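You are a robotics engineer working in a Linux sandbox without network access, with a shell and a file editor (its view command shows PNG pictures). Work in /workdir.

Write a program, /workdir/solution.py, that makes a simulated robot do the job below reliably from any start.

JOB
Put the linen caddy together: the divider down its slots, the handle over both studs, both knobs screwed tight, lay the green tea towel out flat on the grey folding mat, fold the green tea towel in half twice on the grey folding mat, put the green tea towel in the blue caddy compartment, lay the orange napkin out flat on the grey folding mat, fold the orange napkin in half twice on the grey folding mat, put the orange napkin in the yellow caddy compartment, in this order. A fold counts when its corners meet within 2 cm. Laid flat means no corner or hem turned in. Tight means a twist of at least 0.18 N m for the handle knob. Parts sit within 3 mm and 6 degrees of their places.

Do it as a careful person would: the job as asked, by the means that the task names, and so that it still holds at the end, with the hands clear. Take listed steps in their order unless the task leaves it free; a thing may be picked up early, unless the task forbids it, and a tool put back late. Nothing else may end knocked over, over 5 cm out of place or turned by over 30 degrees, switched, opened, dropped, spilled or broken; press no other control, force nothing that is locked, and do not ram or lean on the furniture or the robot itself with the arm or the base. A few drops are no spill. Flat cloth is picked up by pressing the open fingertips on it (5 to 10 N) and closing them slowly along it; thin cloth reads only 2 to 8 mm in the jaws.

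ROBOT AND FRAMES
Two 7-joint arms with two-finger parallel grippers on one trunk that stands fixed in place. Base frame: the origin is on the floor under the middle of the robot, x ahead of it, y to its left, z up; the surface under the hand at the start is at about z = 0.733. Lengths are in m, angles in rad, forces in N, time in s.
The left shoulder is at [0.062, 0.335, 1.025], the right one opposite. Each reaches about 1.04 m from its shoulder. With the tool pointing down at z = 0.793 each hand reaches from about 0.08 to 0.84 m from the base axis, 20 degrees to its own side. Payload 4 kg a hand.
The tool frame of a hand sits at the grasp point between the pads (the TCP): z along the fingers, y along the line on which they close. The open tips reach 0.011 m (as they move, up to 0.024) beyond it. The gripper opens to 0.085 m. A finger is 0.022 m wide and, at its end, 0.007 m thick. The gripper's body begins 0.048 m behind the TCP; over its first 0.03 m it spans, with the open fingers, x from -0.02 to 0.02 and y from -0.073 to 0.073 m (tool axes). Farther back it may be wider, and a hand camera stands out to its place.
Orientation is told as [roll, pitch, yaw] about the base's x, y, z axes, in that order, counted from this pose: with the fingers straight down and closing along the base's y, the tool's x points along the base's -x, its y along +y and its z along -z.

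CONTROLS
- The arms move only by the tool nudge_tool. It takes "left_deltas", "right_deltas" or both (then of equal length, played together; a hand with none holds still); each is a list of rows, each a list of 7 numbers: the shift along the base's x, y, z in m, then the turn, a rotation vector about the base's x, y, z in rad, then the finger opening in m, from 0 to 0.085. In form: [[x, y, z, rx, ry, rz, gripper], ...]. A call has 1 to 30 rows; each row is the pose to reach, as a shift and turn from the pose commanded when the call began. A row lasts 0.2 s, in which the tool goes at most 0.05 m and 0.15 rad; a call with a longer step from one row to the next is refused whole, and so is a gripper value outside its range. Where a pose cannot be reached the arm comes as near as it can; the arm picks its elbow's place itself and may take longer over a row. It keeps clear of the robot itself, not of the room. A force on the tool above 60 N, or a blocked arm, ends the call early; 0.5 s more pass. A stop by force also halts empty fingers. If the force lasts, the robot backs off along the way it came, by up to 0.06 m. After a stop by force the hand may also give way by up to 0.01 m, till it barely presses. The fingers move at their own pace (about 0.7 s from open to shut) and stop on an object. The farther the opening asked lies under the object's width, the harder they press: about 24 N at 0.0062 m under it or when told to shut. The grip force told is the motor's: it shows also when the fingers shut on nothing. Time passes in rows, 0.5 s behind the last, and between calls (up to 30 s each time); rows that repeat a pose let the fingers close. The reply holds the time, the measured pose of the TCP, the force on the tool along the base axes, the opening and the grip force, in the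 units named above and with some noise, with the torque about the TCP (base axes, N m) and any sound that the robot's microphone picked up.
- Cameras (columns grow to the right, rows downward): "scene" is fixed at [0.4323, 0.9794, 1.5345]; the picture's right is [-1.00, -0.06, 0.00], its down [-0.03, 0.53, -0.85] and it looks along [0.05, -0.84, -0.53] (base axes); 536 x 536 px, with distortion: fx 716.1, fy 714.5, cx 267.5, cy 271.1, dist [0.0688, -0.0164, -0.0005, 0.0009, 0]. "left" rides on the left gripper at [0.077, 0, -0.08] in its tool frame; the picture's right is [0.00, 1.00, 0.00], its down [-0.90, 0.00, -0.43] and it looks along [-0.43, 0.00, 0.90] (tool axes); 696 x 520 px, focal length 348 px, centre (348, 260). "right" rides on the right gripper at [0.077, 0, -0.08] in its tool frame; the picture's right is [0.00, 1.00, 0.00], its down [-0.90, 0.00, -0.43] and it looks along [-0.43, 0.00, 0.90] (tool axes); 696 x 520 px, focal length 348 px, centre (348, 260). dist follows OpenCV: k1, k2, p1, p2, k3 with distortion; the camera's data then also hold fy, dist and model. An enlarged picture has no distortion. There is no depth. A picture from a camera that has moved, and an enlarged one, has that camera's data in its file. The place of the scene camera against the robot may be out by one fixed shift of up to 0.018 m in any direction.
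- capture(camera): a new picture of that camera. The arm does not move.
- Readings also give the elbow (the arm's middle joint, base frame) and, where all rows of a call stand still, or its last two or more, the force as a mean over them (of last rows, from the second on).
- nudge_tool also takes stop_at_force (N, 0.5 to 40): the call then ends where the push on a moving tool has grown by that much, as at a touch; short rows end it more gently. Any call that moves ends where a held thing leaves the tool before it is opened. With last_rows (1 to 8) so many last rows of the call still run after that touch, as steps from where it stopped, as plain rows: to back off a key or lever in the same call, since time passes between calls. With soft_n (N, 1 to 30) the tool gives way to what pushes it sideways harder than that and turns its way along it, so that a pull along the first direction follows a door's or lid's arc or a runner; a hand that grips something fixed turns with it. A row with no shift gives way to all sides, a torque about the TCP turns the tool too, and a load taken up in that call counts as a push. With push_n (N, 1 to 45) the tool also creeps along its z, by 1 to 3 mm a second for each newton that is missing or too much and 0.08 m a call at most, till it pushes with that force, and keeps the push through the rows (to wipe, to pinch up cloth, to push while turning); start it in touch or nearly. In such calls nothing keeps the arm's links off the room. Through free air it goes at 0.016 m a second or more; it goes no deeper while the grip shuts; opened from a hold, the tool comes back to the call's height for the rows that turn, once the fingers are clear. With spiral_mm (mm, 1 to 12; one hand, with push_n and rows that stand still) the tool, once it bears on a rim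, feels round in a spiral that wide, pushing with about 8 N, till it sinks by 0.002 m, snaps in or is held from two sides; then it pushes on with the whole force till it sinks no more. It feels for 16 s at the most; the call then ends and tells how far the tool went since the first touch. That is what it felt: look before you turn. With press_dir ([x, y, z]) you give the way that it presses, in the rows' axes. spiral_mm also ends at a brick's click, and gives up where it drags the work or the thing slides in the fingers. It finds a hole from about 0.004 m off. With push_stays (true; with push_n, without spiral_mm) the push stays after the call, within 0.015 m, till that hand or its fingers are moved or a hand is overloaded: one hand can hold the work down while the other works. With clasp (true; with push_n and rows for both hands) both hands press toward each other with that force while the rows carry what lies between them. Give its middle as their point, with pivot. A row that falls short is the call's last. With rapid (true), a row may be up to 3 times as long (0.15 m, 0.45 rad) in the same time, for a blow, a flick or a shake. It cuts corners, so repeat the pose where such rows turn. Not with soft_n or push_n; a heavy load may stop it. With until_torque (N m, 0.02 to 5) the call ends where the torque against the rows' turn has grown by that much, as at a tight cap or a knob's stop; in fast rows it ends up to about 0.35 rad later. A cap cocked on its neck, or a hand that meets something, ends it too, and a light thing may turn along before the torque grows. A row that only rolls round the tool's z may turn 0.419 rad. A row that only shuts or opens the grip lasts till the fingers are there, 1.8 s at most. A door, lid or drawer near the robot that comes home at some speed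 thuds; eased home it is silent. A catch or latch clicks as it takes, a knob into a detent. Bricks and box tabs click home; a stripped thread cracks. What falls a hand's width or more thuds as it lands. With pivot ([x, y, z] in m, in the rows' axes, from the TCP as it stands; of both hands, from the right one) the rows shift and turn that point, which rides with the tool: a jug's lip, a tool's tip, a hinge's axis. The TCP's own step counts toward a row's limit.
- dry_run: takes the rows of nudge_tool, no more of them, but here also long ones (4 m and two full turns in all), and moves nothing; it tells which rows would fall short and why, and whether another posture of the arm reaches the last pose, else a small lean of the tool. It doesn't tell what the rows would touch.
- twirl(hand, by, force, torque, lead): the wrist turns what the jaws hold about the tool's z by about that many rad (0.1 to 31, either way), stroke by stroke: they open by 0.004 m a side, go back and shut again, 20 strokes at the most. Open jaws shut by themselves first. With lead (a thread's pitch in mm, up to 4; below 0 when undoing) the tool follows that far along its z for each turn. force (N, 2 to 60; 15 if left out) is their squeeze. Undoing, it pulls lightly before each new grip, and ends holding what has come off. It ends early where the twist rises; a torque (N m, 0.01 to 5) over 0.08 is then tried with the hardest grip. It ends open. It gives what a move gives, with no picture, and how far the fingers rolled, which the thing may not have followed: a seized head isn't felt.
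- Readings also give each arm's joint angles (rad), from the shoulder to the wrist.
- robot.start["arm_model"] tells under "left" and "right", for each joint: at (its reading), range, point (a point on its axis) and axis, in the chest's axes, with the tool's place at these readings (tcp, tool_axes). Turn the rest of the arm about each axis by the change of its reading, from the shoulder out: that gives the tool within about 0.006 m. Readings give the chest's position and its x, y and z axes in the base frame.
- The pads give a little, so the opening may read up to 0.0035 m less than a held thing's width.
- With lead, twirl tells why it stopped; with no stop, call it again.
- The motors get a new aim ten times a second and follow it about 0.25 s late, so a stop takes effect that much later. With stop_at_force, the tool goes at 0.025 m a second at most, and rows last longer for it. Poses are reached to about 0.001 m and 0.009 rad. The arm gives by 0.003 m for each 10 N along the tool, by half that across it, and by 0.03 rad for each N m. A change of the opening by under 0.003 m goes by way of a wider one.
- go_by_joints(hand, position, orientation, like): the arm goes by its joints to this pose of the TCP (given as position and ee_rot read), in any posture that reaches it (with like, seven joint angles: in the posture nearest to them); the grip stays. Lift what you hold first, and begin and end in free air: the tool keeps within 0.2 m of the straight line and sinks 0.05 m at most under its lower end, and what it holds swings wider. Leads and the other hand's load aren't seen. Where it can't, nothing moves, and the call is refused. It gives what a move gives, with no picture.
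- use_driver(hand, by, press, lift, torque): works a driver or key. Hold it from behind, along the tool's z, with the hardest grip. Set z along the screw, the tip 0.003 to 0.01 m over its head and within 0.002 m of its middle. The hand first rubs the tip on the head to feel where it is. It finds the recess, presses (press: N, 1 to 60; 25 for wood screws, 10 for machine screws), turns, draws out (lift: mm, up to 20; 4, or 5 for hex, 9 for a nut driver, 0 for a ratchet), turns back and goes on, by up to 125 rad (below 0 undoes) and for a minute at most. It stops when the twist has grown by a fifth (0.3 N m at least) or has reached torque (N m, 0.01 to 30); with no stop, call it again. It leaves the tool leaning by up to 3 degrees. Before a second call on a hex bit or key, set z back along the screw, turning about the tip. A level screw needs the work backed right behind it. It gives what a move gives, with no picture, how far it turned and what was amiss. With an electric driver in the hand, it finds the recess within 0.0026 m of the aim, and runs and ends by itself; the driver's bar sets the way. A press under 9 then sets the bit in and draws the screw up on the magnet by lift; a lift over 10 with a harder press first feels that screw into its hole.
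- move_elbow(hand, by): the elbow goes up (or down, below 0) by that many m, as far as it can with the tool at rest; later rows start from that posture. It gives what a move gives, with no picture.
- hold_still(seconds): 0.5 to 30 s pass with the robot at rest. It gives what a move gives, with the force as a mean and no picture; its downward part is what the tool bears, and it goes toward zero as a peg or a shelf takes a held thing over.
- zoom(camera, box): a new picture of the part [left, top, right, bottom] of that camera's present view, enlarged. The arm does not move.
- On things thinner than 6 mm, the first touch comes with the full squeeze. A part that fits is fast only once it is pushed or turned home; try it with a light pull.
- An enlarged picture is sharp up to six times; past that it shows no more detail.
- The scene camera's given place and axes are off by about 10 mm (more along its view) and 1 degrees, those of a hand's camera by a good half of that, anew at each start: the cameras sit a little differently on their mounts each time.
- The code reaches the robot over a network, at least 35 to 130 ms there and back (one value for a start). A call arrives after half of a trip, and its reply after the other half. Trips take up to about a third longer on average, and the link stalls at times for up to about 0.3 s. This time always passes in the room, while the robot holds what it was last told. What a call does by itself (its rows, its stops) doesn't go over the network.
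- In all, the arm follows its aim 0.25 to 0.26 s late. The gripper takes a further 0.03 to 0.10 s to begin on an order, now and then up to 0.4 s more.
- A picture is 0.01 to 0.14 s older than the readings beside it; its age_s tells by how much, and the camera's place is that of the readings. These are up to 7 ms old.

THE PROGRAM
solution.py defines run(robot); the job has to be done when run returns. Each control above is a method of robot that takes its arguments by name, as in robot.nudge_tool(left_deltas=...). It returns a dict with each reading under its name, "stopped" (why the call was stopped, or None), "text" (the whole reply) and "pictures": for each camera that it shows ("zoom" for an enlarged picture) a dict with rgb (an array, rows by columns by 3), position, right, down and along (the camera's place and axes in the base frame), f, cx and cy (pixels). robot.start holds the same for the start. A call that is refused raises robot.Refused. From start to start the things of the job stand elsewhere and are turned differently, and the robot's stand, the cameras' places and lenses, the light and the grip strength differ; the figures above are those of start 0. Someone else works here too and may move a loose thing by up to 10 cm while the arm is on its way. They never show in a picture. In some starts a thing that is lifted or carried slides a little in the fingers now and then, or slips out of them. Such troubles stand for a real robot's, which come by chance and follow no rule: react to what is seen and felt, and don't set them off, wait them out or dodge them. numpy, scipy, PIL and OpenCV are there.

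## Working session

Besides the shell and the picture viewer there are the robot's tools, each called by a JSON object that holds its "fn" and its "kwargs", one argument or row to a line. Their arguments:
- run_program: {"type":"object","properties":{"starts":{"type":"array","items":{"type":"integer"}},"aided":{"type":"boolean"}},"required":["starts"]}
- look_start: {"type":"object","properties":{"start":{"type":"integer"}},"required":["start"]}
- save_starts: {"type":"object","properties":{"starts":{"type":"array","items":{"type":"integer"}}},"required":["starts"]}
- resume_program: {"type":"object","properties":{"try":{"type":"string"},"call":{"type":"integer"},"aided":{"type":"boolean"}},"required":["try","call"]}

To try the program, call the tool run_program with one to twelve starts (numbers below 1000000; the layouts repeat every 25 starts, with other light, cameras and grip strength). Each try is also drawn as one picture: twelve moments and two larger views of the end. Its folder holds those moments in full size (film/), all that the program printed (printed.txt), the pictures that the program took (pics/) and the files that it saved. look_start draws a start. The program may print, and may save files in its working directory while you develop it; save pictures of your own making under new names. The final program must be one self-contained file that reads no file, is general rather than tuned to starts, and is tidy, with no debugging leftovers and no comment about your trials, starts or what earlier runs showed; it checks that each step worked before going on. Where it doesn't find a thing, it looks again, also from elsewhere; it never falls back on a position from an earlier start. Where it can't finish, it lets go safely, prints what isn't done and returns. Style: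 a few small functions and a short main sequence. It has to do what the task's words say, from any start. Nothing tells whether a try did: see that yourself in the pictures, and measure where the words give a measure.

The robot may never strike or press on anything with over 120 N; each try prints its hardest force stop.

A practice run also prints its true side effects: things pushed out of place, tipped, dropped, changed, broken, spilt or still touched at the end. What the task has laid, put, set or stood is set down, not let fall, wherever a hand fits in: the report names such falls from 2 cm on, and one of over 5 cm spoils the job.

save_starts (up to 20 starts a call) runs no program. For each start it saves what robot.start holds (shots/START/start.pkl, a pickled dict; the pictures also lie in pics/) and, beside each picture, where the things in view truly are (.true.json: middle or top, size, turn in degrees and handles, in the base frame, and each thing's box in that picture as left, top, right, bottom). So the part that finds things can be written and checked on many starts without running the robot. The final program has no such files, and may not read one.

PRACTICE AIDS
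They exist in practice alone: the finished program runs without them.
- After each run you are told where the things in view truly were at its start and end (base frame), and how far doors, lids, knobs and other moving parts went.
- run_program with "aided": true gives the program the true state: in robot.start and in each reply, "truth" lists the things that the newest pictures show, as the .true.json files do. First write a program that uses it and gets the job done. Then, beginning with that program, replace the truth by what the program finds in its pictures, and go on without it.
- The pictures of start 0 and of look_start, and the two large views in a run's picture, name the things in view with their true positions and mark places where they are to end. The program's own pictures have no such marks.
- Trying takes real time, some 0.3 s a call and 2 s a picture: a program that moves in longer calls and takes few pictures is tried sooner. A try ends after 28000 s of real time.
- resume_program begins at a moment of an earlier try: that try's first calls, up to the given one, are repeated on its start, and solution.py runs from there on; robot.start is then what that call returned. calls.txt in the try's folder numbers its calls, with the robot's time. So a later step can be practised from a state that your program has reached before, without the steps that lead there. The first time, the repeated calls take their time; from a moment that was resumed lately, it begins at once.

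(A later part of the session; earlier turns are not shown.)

```bash
cd /workdir; ls; wc -l src/*.py dev/*.py dev/*.sh; cat src/a_rig.py
```

```text
__pycache__
dev
pics
runs
shots
solution.py
src
start0
view
   236 src/a_rig.py
   123 src/b_see.py
   238 src/c_caddy.py
   376 src/d_cloth.py
   151 src/e_fold.py
    70 src/z_main.py
    41 dev/aided_asm.py
    15 dev/an_fold.py
   121 dev/base.py
    69 dev/cl.py
     8 dev/ed.py
   140 dev/fold1.py
   124 dev/hooks.py
    33 dev/m_asm.py
     8 dev/m_d.py
    45 dev/m_e.py
    18 dev/m_f.py
    36 dev/m_fold1.py
    55 dev/m_full.py
    39 dev/m_g.py
    33 dev/m_h.py
    17 dev/m_i.py
    48 dev/m_m.py
    19 dev/m_p.py
    19 dev/m_r.py
    25 dev/m_s.py
    10 dev/m_t.py
    19 dev/mont.py
    16 dev/off.py
   172 dev/old_d_cloth.py
   318 dev/old_d_cloth2.py
    63 dev/old_e_fold.py
    60 dev/old_e_fold2.py
    75 dev/pipe1.py
     7 dev/recs.py
    13 dev/t_acc.py
    30 dev/t_cal.py
    31 dev/t_col.py
    10 dev/t_flat.py
    15 dev/t_geo.py
     9 dev/t_in.py
    26 dev/t_mk.py
    13 dev/t_off.py
    13 dev/t_seg.py
     7 dev/t_seq.py
    14 dev/t_stow.py
    35 dev/util.py
     7 dev/build.sh
     8 dev/last.sh
     3 dev/lg.sh
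     5 dev/out.sh
     3 dev/probes.sh
  3089 total
"""Puts the linen caddy together, then lays out, folds and stows the tea towel and the napkin."""
from collections import namedtuple
from itertools import permutations, product

import cv2
import numpy as np
from scipy.ndimage import binary_fill_holes, gaussian_filter1d, maximum_filter1d
from scipy.optimize import least_squares
from scipy.spatial.transform import Rotation

LEFT, RIGHT = HANDS = "left", "right"
OTHER = {LEFT: RIGHT, RIGHT: LEFT}
SIDE = {LEFT: 1, RIGHT: -1}
SHOULDER = {h: np.array([0.06, 0.33 * SIDE[h], 1.025]) for h in HANDS}
CAMERA_OUT = {LEFT: 1.5 * np.pi, RIGHT: 0.5 * np.pi}  # the yaws that turn each camera away from the other hand
WRIST_NEAREST, WRIST_FARTHEST, WRIST_TO_TCP = 0.27, 0.722, 0.31
FINGERS_DOWN = np.diag([-1.0, 1.0, -1.0])
CAMERA_PLACE, CAMERA_AXES = np.array([0.077, 0, -0.08]), np.array([[0, 1, 0], [-0.9, 0, -0.43], [-0.43, 0, 0.9]])
# Balls (x, y, z, radius in the tool frame) that cover the hand with its cameras.
HULL = np.array([[0.08, 0, -0.085, 0.025], [0.07, 0.03, -0.15, 0.028], [0.07, -0.03, -0.15, 0.028],
                 [-0.05, 0.015, -0.13, 0.032], [-0.05, -0.015, -0.13, 0.032], [0, 0.045, -0.06, 0.025],
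                 [0, -0.045, -0.06, 0.025], [0, 0, -0.12, 0.048], [0, 0, -0.22, 0.05], [0, 0, -0.31, 0.06],
                 [0, 0.02, 0.005, 0.014], [0, -0.02, 0.005, 0.014]])
OPEN, TIP = 0.085, 0.023
AHEAD, ASIDE, UP = np.eye(3)
MAT_Z, TRAVEL_Z = 0.733, 0.94


class Failed(Exception):
    """A step that did not work."""


def unit(v):
    return np.asarray(v, float) / (np.linalg.norm(v) + 1e-12)


def heading(v):
    return np.arctan2(v[1], v[0])


def wrapped(angle, period=2 * np.pi):
    return (angle + period / 2) % period - period / 2


def toward(angle):
    return np.array([np.cos(angle), np.sin(angle), 0.0])


def at(point, z=0.0):
    return np.array([point[0], point[1], z])


def apart(a, b):
    """The level distance between points."""
    return np.linalg.norm(np.asarray(a)[..., :2] - np.asarray(b)[..., :2], axis=-1)


def between(points, low, high):
    return np.all((points > low)[..., :2] & (points < high)[..., :2], axis=-1)


def retry(times, step, *args):
    for left in reversed(range(times)):
        try:
            return step(*args)
        except Failed as trouble:
            if not left:
                raise
            print(f"Trying again: {trouble}.")


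# ---------------------------------------------------------------- moving

def pose(point, yaw, lean=(0, 0)):
    """x, y, z, the yaw, and the angles by which the fingers point off the vertical toward x and y."""
    return np.array([*point[:3], yaw, lean[0], lean[1]], float)


def shifted(p, by):
    return np.r_[p[:3] + by, p[3:]]


def level(p, z):
    return shifted(p, UP * (z - p[2]))


def axes_of(p):
    return (Rotation.from_rotvec([p[5], -p[4], 0]) * Rotation.from_rotvec([0, 0, p[3]])).as_matrix() @ FINGERS_DOWN


def hull_of(p):
    return p[:3] + HULL[:, :3] @ axes_of(p).T


def gap(p, q):
    """The room between two hands at these poses."""
    return (np.linalg.norm(hull_of(p)[:, None] - hull_of(q), axis=2) - HULL[:, 3:] - HULL[:, 3]).min()


def reaches(hand, p):
    return WRIST_NEAREST < np.linalg.norm(p[:3] - WRIST_TO_TCP * axes_of(p)[:, 2] - SHOULDER[hand]) < WRIST_FARTHEST


def reaching(hand, point, yaw, lean=(0, 0), way=None, offset=(0, 0, 0)):
    """The pose that has the point at this offset in the tool frame and leans no more than the arm's reach asks."""
    way = unit((point[:3] - SHOULDER[hand])[:2] if way is None else way[:2])
    for more in [*sorted(np.arange(-1.2, 1.2, 0.02), key=abs), 0]:
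        p = pose(point, yaw, np.asarray(lean)[:2] + more * way)
        p = shifted(p, -axes_of(p) @ offset)
        if reaches(hand, p):
            break
    return p


def wrist_yaw(hand, point, yaw, prefer=np.pi, period=np.pi):
    """Of the yaws a period apart, the one that the wrist allows there and that is nearest the preferred one."""
    low = heading(point[:2] - SHOULDER[hand][:2]) + 0.3
    options = np.arange(low + (yaw - low) % period, low + 2 * np.pi - 0.6, period)
    return options[np.argmin(np.abs(options - prefer))] if len(options) else low


def bent_back(hand, yaw):
    """A pose in free air with the fingers pointing outward, the only way that the wrist bends back and straightens."""
    outward = toward(-0.75 * SIDE[hand])
    return pose(at(SHOULDER[hand] + 0.6 * outward, 0.96), yaw, outward)


class Rig:
    """The robot with its newest readings and its cameras' corrections, moved by absolute poses."""

    def __init__(self, robot):
        self.robot, self.last = robot, robot.start
        self.grip = dict.fromkeys(HANDS, OPEN)
        self.shut = dict.fromkeys(HANDS, 0.0)
        self.mount = dict.fromkeys(HANDS, np.zeros(6))
        self.gains = dict.fromkeys(HANDS, np.ones(3))

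    def call(self, name, **args):
        try:
            self.last = getattr(self.robot, name)(**args)
        except self.robot.Refused as refusal:
            raise Failed(f"the robot refused a move ({refusal})") from refusal
        return self.last

    def read(self, hand, what):
        return np.array(self.last[f"{hand}_{what}"])

    def pose(self, hand):
        point = self.read(hand, "position")
        turn = Rotation.from_euler("xyz", self.read(hand, "ee_rot"))
        fingers = turn.apply(-UP)
        lean = unit(fingers[:2]) * np.arccos(np.clip(-fingers[2], -1, 1))
        yaw = (Rotation.from_rotvec([-lean[1], lean[0], 0]) * turn).as_rotvec()[2]
        about = heading(point - SHOULDER[hand]) + np.pi - SIDE[hand] * sum(self.read(hand, "joint angles")[4::2])
        return pose(point, yaw + 2 * np.pi * np.round((about - yaw) / (2 * np.pi)), lean)

    def move(self, paths, grip=None, speed=0.22, **options):
        """Takes each hand through its poses, the hands in step. True if nothing stopped it."""
        paths = {h: np.vstack([self.pose(h), p]) for h, p in paths.items()}
        steps = np.array([np.diff(p, axis=0) for p in paths.values()])
        turns = np.abs(steps[..., 3]) + np.linalg.norm(steps[..., 4:], axis=-1)
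        rows = np.maximum(np.linalg.norm(steps[..., :3], axis=-1) / (0.2 * speed), turns / 0.14).max(axis=0)
        knots = np.r_[0, np.cumsum(rows + 1e-6)]
        times = np.linspace(0, knots[-1], int(np.ceil(knots[-1])) + 1)
        paths = {h: np.column_stack([np.interp(times, knots, c) for c in p.T]) for h, p in paths.items()}
        if grip is not None:
            self.grip.update(dict.fromkeys(paths, grip))
        for first in range(0, len(times) - 1, 30):
            deltas = {f"{h}_deltas": [self.row(p[first], q, self.grip[h]) for q in p[first + 1:first + 31]]
                      for h, p in paths.items()}
            if self.call("nudge_tool", **deltas, **options)["stopped"]:
                return False
        return True

    @staticmethod
    def row(start, end, opening):
        turn = Rotation.from_matrix(axes_of(end) @ axes_of(start).T).as_rotvec()
        return [float(v) for v in (*(end - start)[:3], *turn, opening)]

    def go(self, paths, grip=None, speed=0.22):
        if not self.move(paths, grip, speed):
            raise Failed(f"a move was cut short ({self.last['stopped']})")

    def travel(self, targets, grip=None, clear=TRAVEL_Z):
        """Up to a clear height, across, and down."""
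        def over(hand, p):
            return reaching(hand, at(p, max(p[2], clear)), p[3], p[4:])
        self.go({h: [over(h, self.pose(h)), over(h, p), p] for h, p in targets.items()}, grip)

    def settle(self, hand, target):
        for _ in range(3):
            error = self.pose(hand) - target
            if np.linalg.norm(error[:2]) < 0.0006 and np.abs(error[2:] * [8, 1, 1, 1]).max() < 0.008:
                return
            self.go({hand: target})

    def lower(self, hand, z, force, speed=0.025):
        """Straight down till the hand bears on something; the height at which it ends."""
        self.move({hand: level(self.pose(hand), z)}, speed=speed, stop_at_force=force)
        return self.pose(hand)[2]

    def fingers(self, hands, opening):
        self.grip.update(dict.fromkeys(hands, opening))
        self.call("nudge_tool", **{f"{h}_deltas": [[0.0] * 6 + [float(opening)]] for h in hands})

    def width(self, hand):
        return self.read(hand, "opening") - self.shut[hand]

    def swing(self, hand, p):
        """Goes by the joints, in free air, and ends in the plain posture: the elbow up and the wrist unwound."""
        way = heading(p[:3] - WRIST_TO_TCP * axes_of(p)[:, 2] - SHOULDER[hand])
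        like = [-SIDE[hand] * way, 0.6, 0, 1.7, 0, 0.5, SIDE[hand] * (way + np.pi - p[3])]
        self.call("go_by_joints", hand=hand, position=p[:3].tolist(), like=[float(q) for q in like],
                  orientation=Rotation.from_matrix(axes_of(p) @ FINGERS_DOWN).as_euler("xyz").tolist())

    def twisted(self, hand):
        return abs(self.read(hand, "joint angles")[2]) > 1.0

    def park(self, hand):
        rest = pose([0.36, 0.46, 1.12] if hand == LEFT else [0.4, -0.56, 1.05], np.clip(self.pose(hand)[3], 1.2, 5.2))
        if self.read(hand, "joint angles")[5] < 0:
            self.travel({hand: bent_back(hand, rest[3])})
        elif apart(self.pose(hand), rest) > 0.02:
            self.travel({hand: rest})
        if apart(self.pose(hand), rest) > 0.02 or self.twisted(hand):
            self.swing(hand, rest)

    def view(self, hand):
        return View(self.robot.capture(camera=hand)["pictures"][hand], self.mount[hand], self.gains[hand])

    def look(self, hand, point, height, yaw, slant=0.23):
        """A picture from this height over the point; with no slant, from straight above it."""
        yaw = wrist_yaw(hand, point, yaw, period=2 * np.pi)
        offset = CAMERA_PLACE + self.mount[hand][:3] @ CAMERA_AXES + [-slant * height, 0, height]
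        self.travel({hand: reaching(hand, point, yaw, offset=offset)}, OPEN)
        return self.view(hand)
```

```bash
cd /workdir; cat src/d_cloth.py
```

```text
# ---------------------------------------------------------------- seeing cloth

Cloth = namedtuple("Cloth", "name colour width length floor")
TOWEL = Cloth("green tea towel", "green", 0.29, 0.41, "blue")
NAPKIN = Cloth("orange napkin", "orange", 0.31, 0.31, "yellow")
# Its place on the outline, where its hems would meet, where the cloth really ends, the way inward, and its angle.
Corner = namedtuple("Corner", "index point tip inward angle")


class Shape:
    """A cloth's outline on the table, in even steps, counter-clockwise."""
    STEP = 0.002

    def __init__(self, outline):
        area = cv2.contourArea(np.float32(outline[:, :2]), oriented=True)
        outline = gaussian_filter1d(outline[::1 if area > 0 else -1], 1.5, axis=0, mode="wrap")
        run = np.r_[0, np.cumsum(apart(outline[1:], outline[:-1]))]
        self.outline = np.column_stack([np.interp(np.arange(0, run[-1], self.STEP), run, c) for c in outline.T])
        self.area, self.middle = abs(area), self.outline.mean(axis=0)

    def stretch(self, index, start, end):
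        steps = np.rint(np.linspace(start, end, 50) / self.STEP).astype(int)
        return self.outline.take(index + steps, axis=0, mode="wrap")

    def run(self, start, end):
        return (end - start) % len(self.outline) * self.STEP

    def corner(self, index, after=0.09, before=0.09):
        hems = [self.stretch(index, 0.03, max(after, 0.04)), self.stretch(index, -0.03, -max(before, 0.04))]
        (a, b), (u, v) = [h.mean(axis=0) for h in hems], [unit(np.polyfit(range(len(h)), h, 1)[0]) for h in hems]
        angle = (heading(v) - heading(u) + 0.5) % (2 * np.pi) - 0.5
        point = a + u * np.cross(b - a, v)[2] / np.sin(angle) if 1 < angle < 2.2 else self.outline[index]
        inward, near = toward(heading(u) + angle / 2), self.stretch(index, -0.05, 0.05)
        aside = np.abs(np.cross(near - point, inward)[:, 2])
        depth = ((near - point) @ inward)[aside < aside.min() + 0.008].min()
        return Corner(index, point, point + inward * depth, inward, angle)

    def corners(self):
        """All places where the outline turns sharply outward."""
        chords = (np.roll(self.outline, -40, axis=0) - np.roll(self.outline, -10, axis=0)) @ [1, 1j, 0]
        turn = gaussian_filter1d((np.angle(chords / np.roll(chords, 50)) + 2.2) % (2 * np.pi) - 2.2, 5, mode="wrap")
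        return [self.corner(i) for i in np.flatnonzero((turn == maximum_filter1d(turn, 41, mode="wrap")) & (turn > 0.9))]

    def quad(self):
        """The near left, near right, far right and far left corners of the four-sided figure that fits."""
        turn = wrapped(heading(Box(self.outline).along), np.pi / 2)
        ends = [np.argmax(gaussian_filter1d(self.outline @ toward(turn + eighth * np.pi / 4), 10, mode="wrap"))
                for eighth in (3, 5, 7, 1)]
        return [self.corner(end, self.run(end, ends[i - 3]) - 0.03, self.run(ends[i - 1], end) - 0.03)
                for i, end in enumerate(ends)]

    def sides(self):
        """The lengths of that figure's near, right, far and left sides."""
        points = np.array([corner.point for corner in self.quad()])
        return apart(points, np.roll(points, -1, axis=0))

    def stray(self):
        """How far the outline strays from that figure."""
        figure = np.float32([corner.point[:2] * 1000 for corner in self.quad()])
        return max(abs(cv2.pointPolygonTest(figure, tuple(p), True)) for p in self.outline[:, :2] * 1000) / 1000


def cloth_in(plan, cloth, mat, low, high):
    """The shape of the cloth between two corners of the table, or None. On the mat, its pale stripes count in."""
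    points = plan.points(np.moveaxis(np.indices(plan.seen.shape), 0, -1))
    dyed = opened(coloured(plan.rgb, cloth.colour) & between(points, low, high) & plan.seen, 1)
    pale = plan.rgb[..., :2].max(axis=2) > np.minimum(1.09 * plan.rgb[..., 2], 175)
    pale &= between(points, mat.low + 0.005, mat.high - 0.005)
    mask = closed(dyed | shrunk(pale, 2) & ~shrunk(~dyed, 12), 5)
    for outline in plan.outlines(mask)[:1]:
        shape = Shape(outline)
        shape.whole = np.sum(~shrunk(plan.seen, 3)[plan.cells(outline)]) < 5
        shape.plan, shape.mask = plan, mask
        if shape.area > 0.004:
            return shape
    return None


def find_cloth(rig, mat, cloth, near):
    """The cloth's shape, if possible from a view that shows all of it."""
    shape, low, high = None, mat.low - [0.08, 0.01, 0], mat.high + [0.03, 0.35, 0]
    for hand in HANDS[:1 + rig.twisted(RIGHT)]:
        rig.park(hand)
    for yaw, height in ((np.pi, 0.5), (np.pi, 0.58), (0.5 * np.pi, 0.55), (1.5 * np.pi, 0.55)):
        plan = Plan(rig.look(RIGHT, at(near, MAT_Z), height, yaw, 0.33), (low + high) / 2 + 0.003 * UP, 0.41, 0.0015)
        shape = cloth_in(plan, cloth, mat, low, high) or shape
        if shape and shape.whole:
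            break
        near = shape.middle if shape else mat.middle + 0.1 * ASIDE
    if shape is None:
        raise Failed(f"the {cloth.name} is nowhere to be seen")
    return shape


# ---------------------------------------------------------------- handling cloth

def PEEK(*a): pass  # DEV
INSIDE, OUTSIDE, TILT = 0.03, 0.012, 0.05  # how the fingertips stand astride an edge that they pinch


def room(mat, p):
    """How far a hand at this pose is from the wall behind the mat and from the caddy beside it."""
    balls = hull_of(p)
    handle = np.maximum((balls - at([mat.middle[0] + 0.01, mat.low[1] - 0.02], 0.875)), [-1, 0, 0])
    rim = np.maximum(balls - at([0, mat.low[1] - 0.015], 0.777), 0)[:, 1:]
    free = [mat.high[0] + 0.035 - balls[:, 0], np.linalg.norm(handle, axis=1) - 0.022, np.linalg.norm(rim, axis=1)]
    return (np.min(free, axis=0) - HULL[:, 3]).min()


def tips_of(p):
    return p[:3] + axes_of(p)[:, 2] * TIP


def tips_at(hand, point, height, yaw, lean=(0, 0)):
    """The pose with the fingertips at this height over a point of the mat."""
    return reaching(hand, at(point, MAT_Z + height), yaw, lean, offset=(0, 0, TIP))


def stances(hand, mat, point, inward, turn=0.0, tilt=0.0):
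    """Poses with the fingertips on a point and closing this way, that leave the wrist this turn; each with its cost."""
    low = heading(point - SHOULDER[hand]) + 0.3
    for lean, yaw in product(np.arange(-0.7, 0.71, 0.05), heading(inward) + np.pi * np.arange(-1.5, 3)):
        if low < min(yaw, yaw + turn) and max(yaw, yaw + turn) < low + 5.68:
            p = pose(at(point, MAT_Z), yaw, inward * tilt + np.cross(UP, inward) * lean)
            p = shifted(p, -axes_of(p)[:, 2] * TIP)
            if reaches(hand, p) and room(mat, p) > 0.005:
                yield abs(lean) + 10 * max(0.025 - room(mat, p), 0), p


def hold_of(corner):
    """Where the inner fingertip goes to pinch a corner."""
    short = (corner.tip - corner.point) @ corner.inward
    return corner.tip + corner.inward * np.clip(INSIDE - short, 0.018, INSIDE)


def together(options):
    """The pairs of the hands' stances that leave room for each other, each with its cost."""
    for (a, left), (b, right) in product(options[LEFT], options[RIGHT]):
        if gap(left, right) > 0.005:
            yield a + b, {LEFT: left, RIGHT: right}


def cheapest(options):
    best = min(options, key=lambda option: option[0], default=None)
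    if best is None:
        raise Failed("the cloth lies where the hands cannot get at it")
    return best[1]


def touch_down(rig, hand, stance, opening):
    back = -axes_of(stance)[:, 2]
    rig.travel({hand: shifted(stance, 0.06 * back)}, opening, clear=0.9)
    rig.move({hand: shifted(stance, 0.018 * UP)}, speed=0.1)
    if apart(rig.pose(hand), stance) > 0.01 or rig.move({hand: shifted(stance, -0.02 * UP)}, stop_at_force=3):
        raise Failed("the arm does not get to the cloth")


def gather(rig, slides, opening, force):
    """Presses the fingertips on the cloth and closes them slowly, while each hand slides by that much."""
    parts = np.r_[0, 0, np.linspace(0, 1, round(opening / 0.007) + 1)]
    rig.call("nudge_tool", push_n=force, **{
        f"{hand}_deltas": [np.r_[slide * part, 0, 0, 0, opening * (1 - part)].tolist() for part in parts]
        for hand, slide in slides.items()})
    rig.grip.update(dict.fromkeys(slides, 0))
    if not all(holds(rig, hand) for hand in slides):
        raise Failed("the pinch took no cloth")


def holds(rig, hand):
    return rig.grip[hand] == 0 and 0.0004 < rig.width(hand) < 0.02


def pinch(rig, hand, stance, inward, opening=INSIDE + OUTSIDE):
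    """Presses the inner fingertip on the cloth, and draws the other up to it along the table."""
    across = axes_of(stance)[:, 1]
    slide = across * np.sign(across @ inward) * opening / 2
    touch_down(rig, hand, shifted(stance, -slide), opening)
    gather(rig, {hand: slide}, opening, 6)


def pinch_both(rig, corners, poses):
    """The nearer hand goes first, since the other arm has to reach over it."""
    for hand in sorted(HANDS, key=lambda h: poses[h][0] + 0.05 * SIDE[h]):
        if hand == LEFT and rig.grip[RIGHT]:
            rig.park(RIGHT)
        pinch(rig, hand, poses[hand], corners[hand].inward)


def holding(hand, point, height, yaw, hem, turn, most):
    """The pose, turned off the yaw of a hanging cloth, that holds a corner with no slack in the hem running that way."""
    lean = min(np.arccos(min(np.sqrt(0.5) / np.cos(turn), 1)), most)
    return tips_at(hand, point, height, yaw + turn, toward(heading(hem) + turn) * lean)


def let_go(rig, hands):
    rig.fingers(hands, 0.045)
    rig.go({hand: shifted(rig.pose(hand), -0.06 * axes_of(rig.pose(hand))[:, 2]) for hand in hands})


def on_one_tip(point, yaw, lean, opening, side=1):
    """The pose that has the tip of the finger on this side at the point."""
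    p = pose(point, yaw, lean)
    return shifted(p, -axes_of(p) @ [0, side * opening / 2, TIP - 0.012 * (opening / OPEN) ** 3])


def smooth(rig, mat, corner):
    """One finger pins the cloth while the other turns a folded tip outward; then both stroke and press it flat."""
    short, inward = apart(corner.tip, corner.point), corner.inward
    pin = corner.point + inward * (2 * short + 0.028)
    hand, stance = cheapest((cost + 0.2 * (h == LEFT), (h, p)) for h in HANDS
                            for cost, p in stances(h, mat, corner.point + 0.008 * inward, inward))
    rig.park(OTHER[hand])
    side = np.sign(axes_of(stance)[:, 1] @ inward)
    touch_down(rig, hand, on_one_tip(at(pin, MAT_Z), stance[3], stance[4:], 0.008, side), 0.008)
    down, openings = rig.pose(hand), np.r_[0.008, np.linspace(0.008, min(2 * short + 0.028, OPEN), 16)]
    poses = [on_one_tip(pin, stance[3], stance[4:] - inward[:2] * np.clip(0.7 * (o - 0.026), 0.02 * o, 0.8 * short) / o, o, side)
             for o in openings]
    PEEK(rig, hand)  # DEV
    rig.call("nudge_tool", push_n=4, **{f"{hand}_deltas": [rig.row(poses[0], p, o) for p, o in zip(poses, openings)]})
    PEEK(rig, hand)  # DEV
    rig.go({hand: shifted(rig.pose(hand), 0.015 * UP)}, openings[-1])
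    rig.go({hand: [shifted(down, 0.03 * UP), shifted(down, 0.005 * UP)]}, 0, speed=0.06)
    PEEK(rig, hand)  # DEV
    rig.go({hand: level(stance, down[2] + 0.005)}, speed=0.04)
    rig.lower(hand, MAT_Z, 3)
    rig.go({hand: shifted(rig.pose(hand), 0.05 * UP)})


def slide(rig, mat, shape, goal, turn):
    """Presses the open fingers on a folded cloth, slides it to a goal and turns it square, by about that much."""
    box = Box(shape.outline)
    turn -= wrapped(heading(box.along), np.pi / 2)
    stance = cheapest((cost + 0.01 * abs(p[3] + turn / 2 - np.pi), p)
                      for cost, p in stances(RIGHT, mat, box.middle, box.along, turn))
    touch_down(rig, RIGHT, stance, OPEN)
    rig.move({RIGHT: rig.pose(RIGHT) + np.r_[at(goal - box.middle), turn, 0, 0]}, speed=0.08, push_n=3)
    rig.go({RIGHT: shifted(rig.pose(RIGHT), 0.05 * UP)})
    return goal


# ---------------------------------------------------------------- laying a cloth out flat

SLANT = unit([0.45, -0.89, 0])  # the line along which a cloth is drawn out, clear of the caddy and the other cloth


def near_left(mat, cloth):
    """Where a cloth that is laid out has its near left corner."""
    return at([max(mat.low[0] + 0.025, min(0.39, mat.high[0] - 0.06 - cloth.length)), mat.high[1] - 0.04])


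def trail(rig, mat, cloth, hand):
    """Lets the cloth hang from one hand and trails it onto the mat, so that corners come free."""
    drop, end, here = np.hypot(cloth.width, cloth.length), near_left(mat, TOWEL) + [0.29, -0.28, 0], rig.pose(hand)
    rig.go({hand: [tips_at(hand, here, 0.7 * drop, here[3]), tips_at(hand, end - SLANT * (drop + 0.07), drop, 3.6)]})
    rig.go({hand: [tips_at(hand, end - SLANT * back, up, 3.6) for back, up in ((0.25, 0.25), (0.03, 0.08), (0, 0.015))]})
    let_go(rig, [hand])
    return end - SLANT * drop * 0.4


def set_down(rig, mat, cloth):
    """After a mishap: frees the hands, and brings a cloth that is still in the air back onto the mat."""
    bearers = [hand for hand in HANDS if holds(rig, hand) and tips_of(rig.pose(hand))[2] > MAT_Z + 0.03]
    let_go(rig, [hand for hand in HANDS if hand not in bearers[-1:]])
    for hand in bearers[-1:]:
        rig.park(OTHER[hand])
        trail(rig, mat, cloth, hand)


def recover(rig, mat, cloth, trouble):
    print(f"Trying again: {trouble}.")
    retry(3, set_down, rig, mat, cloth)


def draw_out(rig, mat, cloth, shape):
    """Trails the cloth onto the mat by a pinch of its top layer."""
    depth = cv2.distanceTransform(np.uint8(binary_fill_holes(shape.mask)), cv2.DIST_L2, 5) * shape.plan.step
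    points = shape.plan.points(np.argwhere(depth > min(0.025, 0.8 * depth.max())))
    handy = at([0.45, mat.middle[1]]) + np.random.normal(0, 0.06, 3)
    point = points[np.argmin(apart(points, handy) - 1.2 * apart(points, shape.middle) * (points[:, 1] < mat.high[1]))]
    across = np.cross(UP, unit(at(point - SHOULDER[RIGHT])))
    pinch(rig, RIGHT, cheapest(stances(RIGHT, mat, point + across * 0.02, across)), across, 0.04)
    return trail(rig, mat, cloth, RIGHT)


def doubt(shape, cloth, a, b):
    """How unlike the two ends of one hem these corners look."""
    run, chord = shape.run(a.index, b.index), apart(a.tip, b.tip)
    length = min(abs(run - cloth.width), abs(run - cloth.length) + 0.1 * shape.area / (cloth.width * cloth.length))
    return length / 0.04 + (run - chord) / 0.05 + (abs(a.angle - np.pi / 2) + abs(b.angle - np.pi / 2)) / 0.5


def hem_grips(mat, cloth, shape, mishaps):
    """The ways to take the likelier hems: cost, then the hands' corners, stances and turns to hold the hem across.

    After mishaps the costs are blurred, so that another way gets its turn.
    """
    pairs = [(a, b) for a, b in permutations(shape.corners(), 2) if apart(a.tip, b.tip) > 0.19]
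    for pair in [pair for pair in pairs if doubt(shape, cloth, *pair) < 4.5]:
        for same_side_up, (a, b) in enumerate((pair, pair[::-1])):
            swing = wrapped(np.pi / 2 - heading(a.tip - b.tip))
            corners = {LEFT: a, RIGHT: b}
            turns = {h: swing + wrapped(-heading(c.inward) - swing, np.pi) for h, c in corners.items()}
            blur = np.random.normal(0, 0.1 + 0.6 * mishaps)
            if abs(swing + heading(a.tip + b.tip)) < 1.85:
                for cost, poses in together({h: stances(h, mat, hold_of(c), c.inward, turns[h] + SIDE[h] * np.pi / 4, TILT)
                                             for h, c in corners.items()}):
                    yield doubt(shape, cloth, *pair) + cost + same_side_up + 0.3 * abs(swing) + blur, (corners, poses, turns)


def pull_taut(rig, longest, share=0.5):
    """Draws the hands apart, the left by this share, till the cloth is taut; how far apart the fingertips end."""
    left, right = rig.pose(LEFT), rig.pose(RIGHT)
    more = unit(tips_of(left) - tips_of(right)) * (longest - apart(tips_of(left), tips_of(right)))
    paths = {LEFT: shifted(left, more * share), RIGHT: shifted(right, more * (share - 1))}
    if rig.move(paths, speed=0.015 * share, stop_at_force=1.2):
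        raise Failed("the cloth does not come taut between the hands")
    return apart(*(tips_of(rig.pose(hand)) for hand in HANDS))


def lay_by_hem(rig, mat, cloth, corners, poses, turns):
    """Lets the cloth hang from both hands, stretches it and lays it down away from the robot."""
    def hands(span, way):
        wide = min(span, 0.385)
        right = np.maximum(near_left(mat, cloth) - ASIDE * (0.015 + wide), [0, mat.low[1] + 0.08, 0])
        places = {LEFT: right + ASIDE * wide, RIGHT: right + AHEAD * np.sqrt(span ** 2 - wide ** 2)}
        return {h: [holding(h, places[h] + AHEAD * ahead, up, poses[h][3] + turns[h], -SIDE[h] * ASIDE, SIDE[h] * turn,
                            4 * up) for ahead, up, turn in way] for h in HANDS}
    pinch_both(rig, corners, poses)
    rig.go({hand: tips_at(hand, poses[hand], 0.2, poses[hand][3], poses[hand][4:]) for hand in HANDS})
    rig.go(hands(max(0.2, apart(*poses.values()) - 0.01), [(0.0, cloth.length + 0.04, 0)]))
    span = pull_taut(rig, np.hypot(cloth.width, cloth.length) + 0.03, 1) - 0.006
    drop = min(cloth.length, cloth.width * cloth.length / (span + 0.035))
    rig.go(hands(span, [(-0.09, drop + 0.01, 0)]), speed=0.1)
    rig.go(hands(span, [(0.06, drop - 0.08, 0.1), (drop - 0.17, 0.13, 0.4), (drop - 0.12, 0.08, 0.65),
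                        (drop - 0.06, 0.032, np.pi / 4), (drop - 0.035, 0.026, np.pi / 4)]), speed=0.15)
    let_go(rig, HANDS)
    return near_left(mat, cloth) + [drop / 2, -span / 2, 0]


def measures(shape, deep, wide, within):
    """Whether the shape is a rectangle of this size, roughly square to the robot."""
    return np.abs(shape.sides() - [wide, deep] * 2).max() < within and shape.stray() < within


def lies_flat(mat, cloth, shape):
    points = np.array([corner.point for corner in shape.quad()])
    return (shape.area > 0.96 * cloth.width * cloth.length and measures(shape, cloth.length, cloth.width, 0.014)
            and between(points, mat.low - 0.005, mat.high + 0.005).all() and any(ridge_grips(mat, shape)))


def lay_flat(rig, mat, cloth):
    """Each laying frees the corners that hang lowest, and the next one takes the cloth by these."""
    near, shares, strokes, mishaps = mat.middle + 0.2 * ASIDE, [], 0, 0
    for _ in range(24):
        shape = find_cloth(rig, mat, cloth, near)
        near, share = shape.middle, shape.area / (cloth.width * cloth.length)
        curled = [corner for corner in shape.quad() if (corner.tip - corner.point) @ corner.inward > 0.013]
        if lies_flat(mat, cloth, shape) and not curled:
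            return shape
        try:
            strokes = strokes + 1 if share > 0.93 and curled and strokes < 2 else 0
            if strokes:
                for corner in curled:
                    smooth(rig, mat, corner)
                continue
            stuck = len(shares) > 1 and max(share, shares[-1]) < min(shares[-2] + 0.03, 0.85)
            ways = list(hem_grips(mat, cloth, shape, mishaps)) if share > 0.3 and near[1] < mat.high[1] and not stuck else []
            shares = [*shares, share] if ways else []
            near = lay_by_hem(rig, mat, cloth, *cheapest(ways)) if ways else draw_out(rig, mat, cloth, shape)
            mishaps = 0
        except Failed as trouble:
            mishaps += 1
            recover(rig, mat, cloth, trouble)
    raise Failed(f"the {cloth.name} does not come to lie flat")
```

```bash
cd /workdir; cat src/e_fold.py src/z_main.py
```

```text
# ---------------------------------------------------------------- folding and stowing

RIDGE, GAPE, LAYER = 0.044, 0.08, 0.00115  # openings to pinch a ridge and to scoop; one layer in the fingers
SCOOP_LEAN = {LEFT: 1.08, RIGHT: 1.0}


def ridge_grips(mat, shape):
    """The stances, with their cost, at the two ends of the line across the cloth's middle."""
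    near_l, near_r, far_r, far_l = (corner.point for corner in shape.quad())
    across = unit(near_l + far_l - near_r - far_r)
    ends = {LEFT: (near_l + far_l) / 2 - 0.016 * across, RIGHT: (near_r + far_r) / 2 + 0.014 * across}
    for cost, poses in together({h: stances(h, mat, ends[h], np.cross(across, UP)) for h in HANDS}):
        yield cost + abs(poses[RIGHT][5]) + 0.05 * sum(abs(poses[h][3] - CAMERA_OUT[h]) for h in HANDS), poses


def fold_hanging(rig, mat, cloth, shape):
    """Lifts the cloth by its middle line and draws the hanging halves over the table's edge, which closes them up."""
    def hands(way):
        return {h: [tips_at(h, [edge + ahead, line + SIDE[h] * span / 2], up, poses[h][3] - wrapped(poses[h][3], np.pi / 2),
                            [-lean, poses[h][5]]) for ahead, up, lean in way] for h in HANDS}
    poses, drop, edge = cheapest(ridge_grips(mat, shape)), shape.sides()[1::2].mean() / 2, mat.low[0] - 0.02
    line, span = near_left(mat, cloth)[1] - cloth.width / 2, apart(*map(tips_of, poses.values()))
    rig.park(RIGHT)
    for hand in HANDS:
        touch_down(rig, hand, poses[hand], RIDGE)
    gather(rig, dict.fromkeys(HANDS, np.zeros(3)), RIDGE, 8)
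    rig.go({hand: shifted(poses[hand], 0.06 * UP) for hand in HANDS}, speed=0.1)
    out = max(0.15 - edge, -0.09)
    rig.go(hands([(shape.middle[0] - edge, drop + 0.01, 0.45), (out, drop - 0.01, 0.65)]), speed=0.15)
    rig.go(hands([(out, drop - 0.05, 0.65), (-0.02, drop - 0.07, 0.55)]), speed=0.06)
    rig.go(hands([(0.06, 0.05, 0.45), (drop, 0.03, 0.45), (drop + 0.14, 0.018, 0.45)]), speed=0.12)
    let_go(rig, HANDS)
    return at([edge + 0.14 + drop / 2, line])


def turn_sideways(rig, mat, cloth, shape):
    near_l = at([max(0.385, mat.low[0] + 0.055), -0.08])
    return slide(rig, mat, shape, near_l + [cloth.width / 2, -cloth.length / 4, 0], -np.pi / 2)


def turn_back(rig, mat, cloth, shape):
    return slide(rig, mat, shape, at([max(0.44, mat.low[0] + 0.12), mat.high[1] - 0.015 - cloth.width / 4]), np.pi / 2)


def scooping(hand, point, aim, opening=GAPE, roll=0.0, rise=0.0):
    """The pose of a hand that leans far over to point this way, with its lower fingertip at the point."""
    p = pose(point, aim + np.pi / 2 + roll, toward(aim) * (SCOOP_LEAN[hand] - rise))
    return shifted(p, -axes_of(p) @ [0, opening / 2, TIP - 0.012 * (opening / OPEN) ** 3])


def scoop(rig, mat, hand, corner, along):
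    """The other hand lifts a corner, so that this one can slip a finger under the edge that runs along from there.

    Gives the height at which that fingertip just clears the mat.
    """
    def lifting(up, inward):
        return tips_at(helper, hold + inward * corner.inward, up, stance[3], 0.4 * along)

    def under(depth, aside, z):
        return scooping(hand, at(corner.point + depth * across + aside * along, z), heading(across) - 0.25)
    helper, across = OTHER[hand], unit(corner.inward - along * (corner.inward @ along))
    hold = corner.point + 0.026 * across + 0.008 * along
    stance = cheapest((cost + 0.1 * abs(p[3] - CAMERA_OUT[helper]), p)
                      for cost, p in stances(helper, mat, hold, across, 0, TILT))
    rig.park(helper)
    if hand == LEFT:
        rig.swing(LEFT, bent_back(LEFT, 1.2))
    rig.go({hand: [under(0.1, 0.13, MAT_Z + 0.05), under(-0.03, 0.13, MAT_Z + 0.025)]}, GAPE)
    z = rig.lower(hand, MAT_Z, 2) - under(0, 0, 0)[2] + 0.003
    rig.go({hand: under(-0.03, 0.13, z)})
    pinch(rig, helper, stance, across)
    rig.go({helper: [lifting(0.02, 0), lifting(0.065, 0.018)]}, speed=0.08)
    rig.go({hand: [under(-0.015, 0.085, z), under(0.05, 0.085, z)]}, speed=0.05)
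    rig.go({helper: lifting(0.04, 0), hand: under(0.045, 0.1, z)}, speed=0.05)
    return z


def clamp(rig, hand, tip, aim, layers):
    """Brings the upper finger down on the lower one, and checks that all layers are between them."""
    here = rig.pose(hand)
    rig.call("nudge_tool", **{f"{hand}_deltas": [rig.row(here, scooping(hand, tip + 0.003 * UP, aim, opening), opening)
                                                 for opening in np.linspace(GAPE, 0, 9)[1:]]})
    rig.grip[hand] = 0
    if rig.width(hand) < (layers - 0.45) * LAYER:
        raise Failed("not all layers are in the fingers")


def fold_over(rig, mat, cloth, shape):
    """Turns the near half over onto the far half like a page: the left hand has its open corner, the right the other."""
    def turning(start, end, part):
        reach = (1 - 0.1 * abs(np.sin(2 * np.pi * part))) * np.exp(1j * np.pi * part)
        return (start + end) / 2 + (start - end) / 2 * reach.real + (apart(start, end) / 2 - 0.012) * reach.imag * UP
    near_l, near_r, far_r, far_l = shape.quad()
    left = unit(near_l.point - near_r.point)
    ahead, aim = np.cross(left, UP), heading(-left) + 0.3
    z = scoop(rig, mat, LEFT, near_r, left)
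    start, end = at(near_l.point + 0.02 * ahead - 0.035 * left, z), far_l.point - 0.018 * ahead - 0.03 * left
    rig.go({LEFT: scooping(LEFT, start + 0.016 * ahead + 0.008 * left, aim + 1),
            RIGHT: shifted(rig.pose(RIGHT), -0.015 * UP - 0.006 * left)}, speed=0.05)
    rig.go({LEFT: [scooping(LEFT, start + (0.016 * ahead + 0.008 * left) * rest, aim + rest)
                   for rest in (0.8, 0.6, 0.4, 0.2, 0)]})
    clamp(rig, LEFT, start, aim, 2)
    rig.go({LEFT: [scooping(LEFT, start + 0.003 * UP, aim, 0, rise=rise) for rise in (0.8, 0)]})  # uncurls the tip
    held, parts = rig.pose(RIGHT), np.linspace(0, 1, 17)[1:]
    spine = at(tips_of(held), MAT_Z + 0.012), at(far_r.point - 0.026 * ahead + 0.002 * left, MAT_Z + 0.012)
    rig.go({LEFT: [scooping(LEFT, turning(at(start, MAT_Z + 0.016), at(end, MAT_Z + 0.016), part), aim - 0.47 * part,
                            0, np.pi * part) for part in parts],
            RIGHT: [reaching(RIGHT, turning(*spine, part), held[3], held[4:], offset=(0, 0, TIP)) for part in parts]},
           speed=0.08)
    here = rig.pose(LEFT)
    rig.go({LEFT: shifted(here, 0.012 * axes_of(here)[:, 1]), RIGHT: rig.pose(RIGHT)}, 0.024, speed=0.03)
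    rig.go({h: [shifted(rig.pose(h), 0.04 * left * (h == LEFT) + up * UP) for up in (0.003, 0.06)] for h in HANDS}, speed=0.08)
    return shape.middle + 0.07 * ahead


def find_floor(rig, cloth):
    floor = search(rig, f"{cloth.floor} compartment", lambda view: floor_in(view, cloth.floor))
    return floor_in(rig.look(RIGHT, floor.middle, 0.38, 0.5 * np.pi, 0.1), cloth.floor) or floor


def over_floor(mat, floor, aside):
    """A point of a compartment that keeps the hand a little farther from the handle."""
    return floor.middle + [0.012 * np.sign(floor.middle[0] - mat.middle[0]), aside, 0]


def stow(rig, mat, cloth, shape):
    """Takes the packet by its spine and draws it over the caddy's rim, so that it settles flat in its compartment."""
    _, near, far, _ = shape.quad()
    end = over_floor(mat, find_floor(rig, cloth), -0.055)
    aim, z = heading(far.point - near.point) + np.pi / 2, scoop(rig, mat, RIGHT, far, unit(near.point - far.point))
    tip = at((near.point + far.point) / 2 + 0.032 * toward(aim), z)
    rig.go({RIGHT: scooping(RIGHT, tip, aim), LEFT: shifted(rig.pose(LEFT), -0.018 * UP)}, speed=0.05)
    let_go(rig, [LEFT])
    rig.park(LEFT)
    clamp(rig, RIGHT, tip, aim, 4)
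    run = at(end + 0.3 * ASIDE - tip)
    trails = [(part, np.pi / 2 + share * (heading(-run) - np.pi / 2)) for part, share in ((0.35, 0.7), (1, 0.9))]
    rig.go({RIGHT: [tips_at(RIGHT, tip + run * part, 0.01 + 0.015 * part, way + np.pi / 2, (1 - part / 2) * toward(way))
                    for part, way in trails]}, speed=0.08)
    way = ((0.24, 0.06), (0.2, 0.08), (0.12, 0.07), (0.05, 0.045), (0, 0.016))
    rig.go({RIGHT: [tips_at(RIGHT, end + ASIDE * back, up, np.pi) for back, up in way]}, speed=0.1)
    rig.fingers([RIGHT], 0.03)
    rig.go({RIGHT: shifted(rig.pose(RIGHT), 0.1 * UP)})
    return end


def take_out(rig, mat, cloth, floor):
    pinch(rig, RIGHT, tips_at(RIGHT, over_floor(mat, floor, 0.04), 0, np.pi), ASIDE, 0.036)
    return trail(rig, mat, cloth, RIGHT)


# ---------------------------------------------------------------- the job

def get_ready(rig):
    """Finds the mat, and calibrates the hands' cameras and fingers."""
    for hand in HANDS:
        rig.park(hand)
    mat = search(rig, "folding mat", mat_in)
    rig.gains[RIGHT] = 125 / mat.grey
    for hand in (RIGHT, LEFT):
        retry(3, calibrate, rig, mat, hand)
    for _ in range(2):
        rig.fingers(HANDS, 0)
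    rig.shut = {hand: rig.read(hand, "opening") for hand in HANDS}
    return mat


def checked(rig, mat, cloth, shape, step, size):
    """Does a step that is to leave a rectangle of this size; again, if it fails and leaves the cloth as it was."""
    before = shape.sides()[1::2].mean(), shape.sides()[::2].mean()
    for _ in range(3):
        try:
            near, expected = step(rig, mat, cloth, shape), size
        except Failed as trouble:
            near, expected = shape.middle, before
            recover(rig, mat, cloth, trouble)
        if expected is None:
            return None
        shape = find_cloth(rig, mat, cloth, near)
        if not measures(shape, *expected, 0.025):
            break
        if expected is size:
            return shape
    raise Failed(f"the {cloth.name} is not neatly folded")


def put_away(rig, mat, cloth):
    length, width = cloth.length / 2, cloth.width / 2
    shape = lay_flat(rig, mat, cloth)
    for step, size in ((fold_hanging, (length, 2 * width)), (turn_sideways, (2 * width, length)),
                       (fold_over, (width, length)), (turn_back, (length, width)), (stow, None)):
        shape = checked(rig, mat, cloth, shape, step, size)


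def stand_clear(rig):
    """Sets down whatever is still held, and takes the hands away."""
    for hand in HANDS:
        if holds(rig, hand):
            rig.lower(hand, MAT_Z + TIP + 0.005, 3)
    let_go(rig, HANDS)
    for hand in HANDS:
        rig.park(hand)


def run(robot):
    rig, undone = Rig(robot), ["the caddy", f"the {TOWEL.name}", f"the {NAPKIN.name}"]
    try:
        mat = get_ready(rig)
        assemble(rig, mat)
        for cloth in (TOWEL, NAPKIN):
            undone.pop(0)
            retry(4, put_away, rig, mat, cloth)
        print("The caddy is put together, with the tea towel and the napkin folded in it.")
    except Failed as trouble:
        print(f"Not done: {', '.join(undone)}; {trouble}.")
    try:
        retry(3, stand_clear, rig)
    except Failed as trouble:
        print(f"The hands may not be clear: {trouble}.")
```

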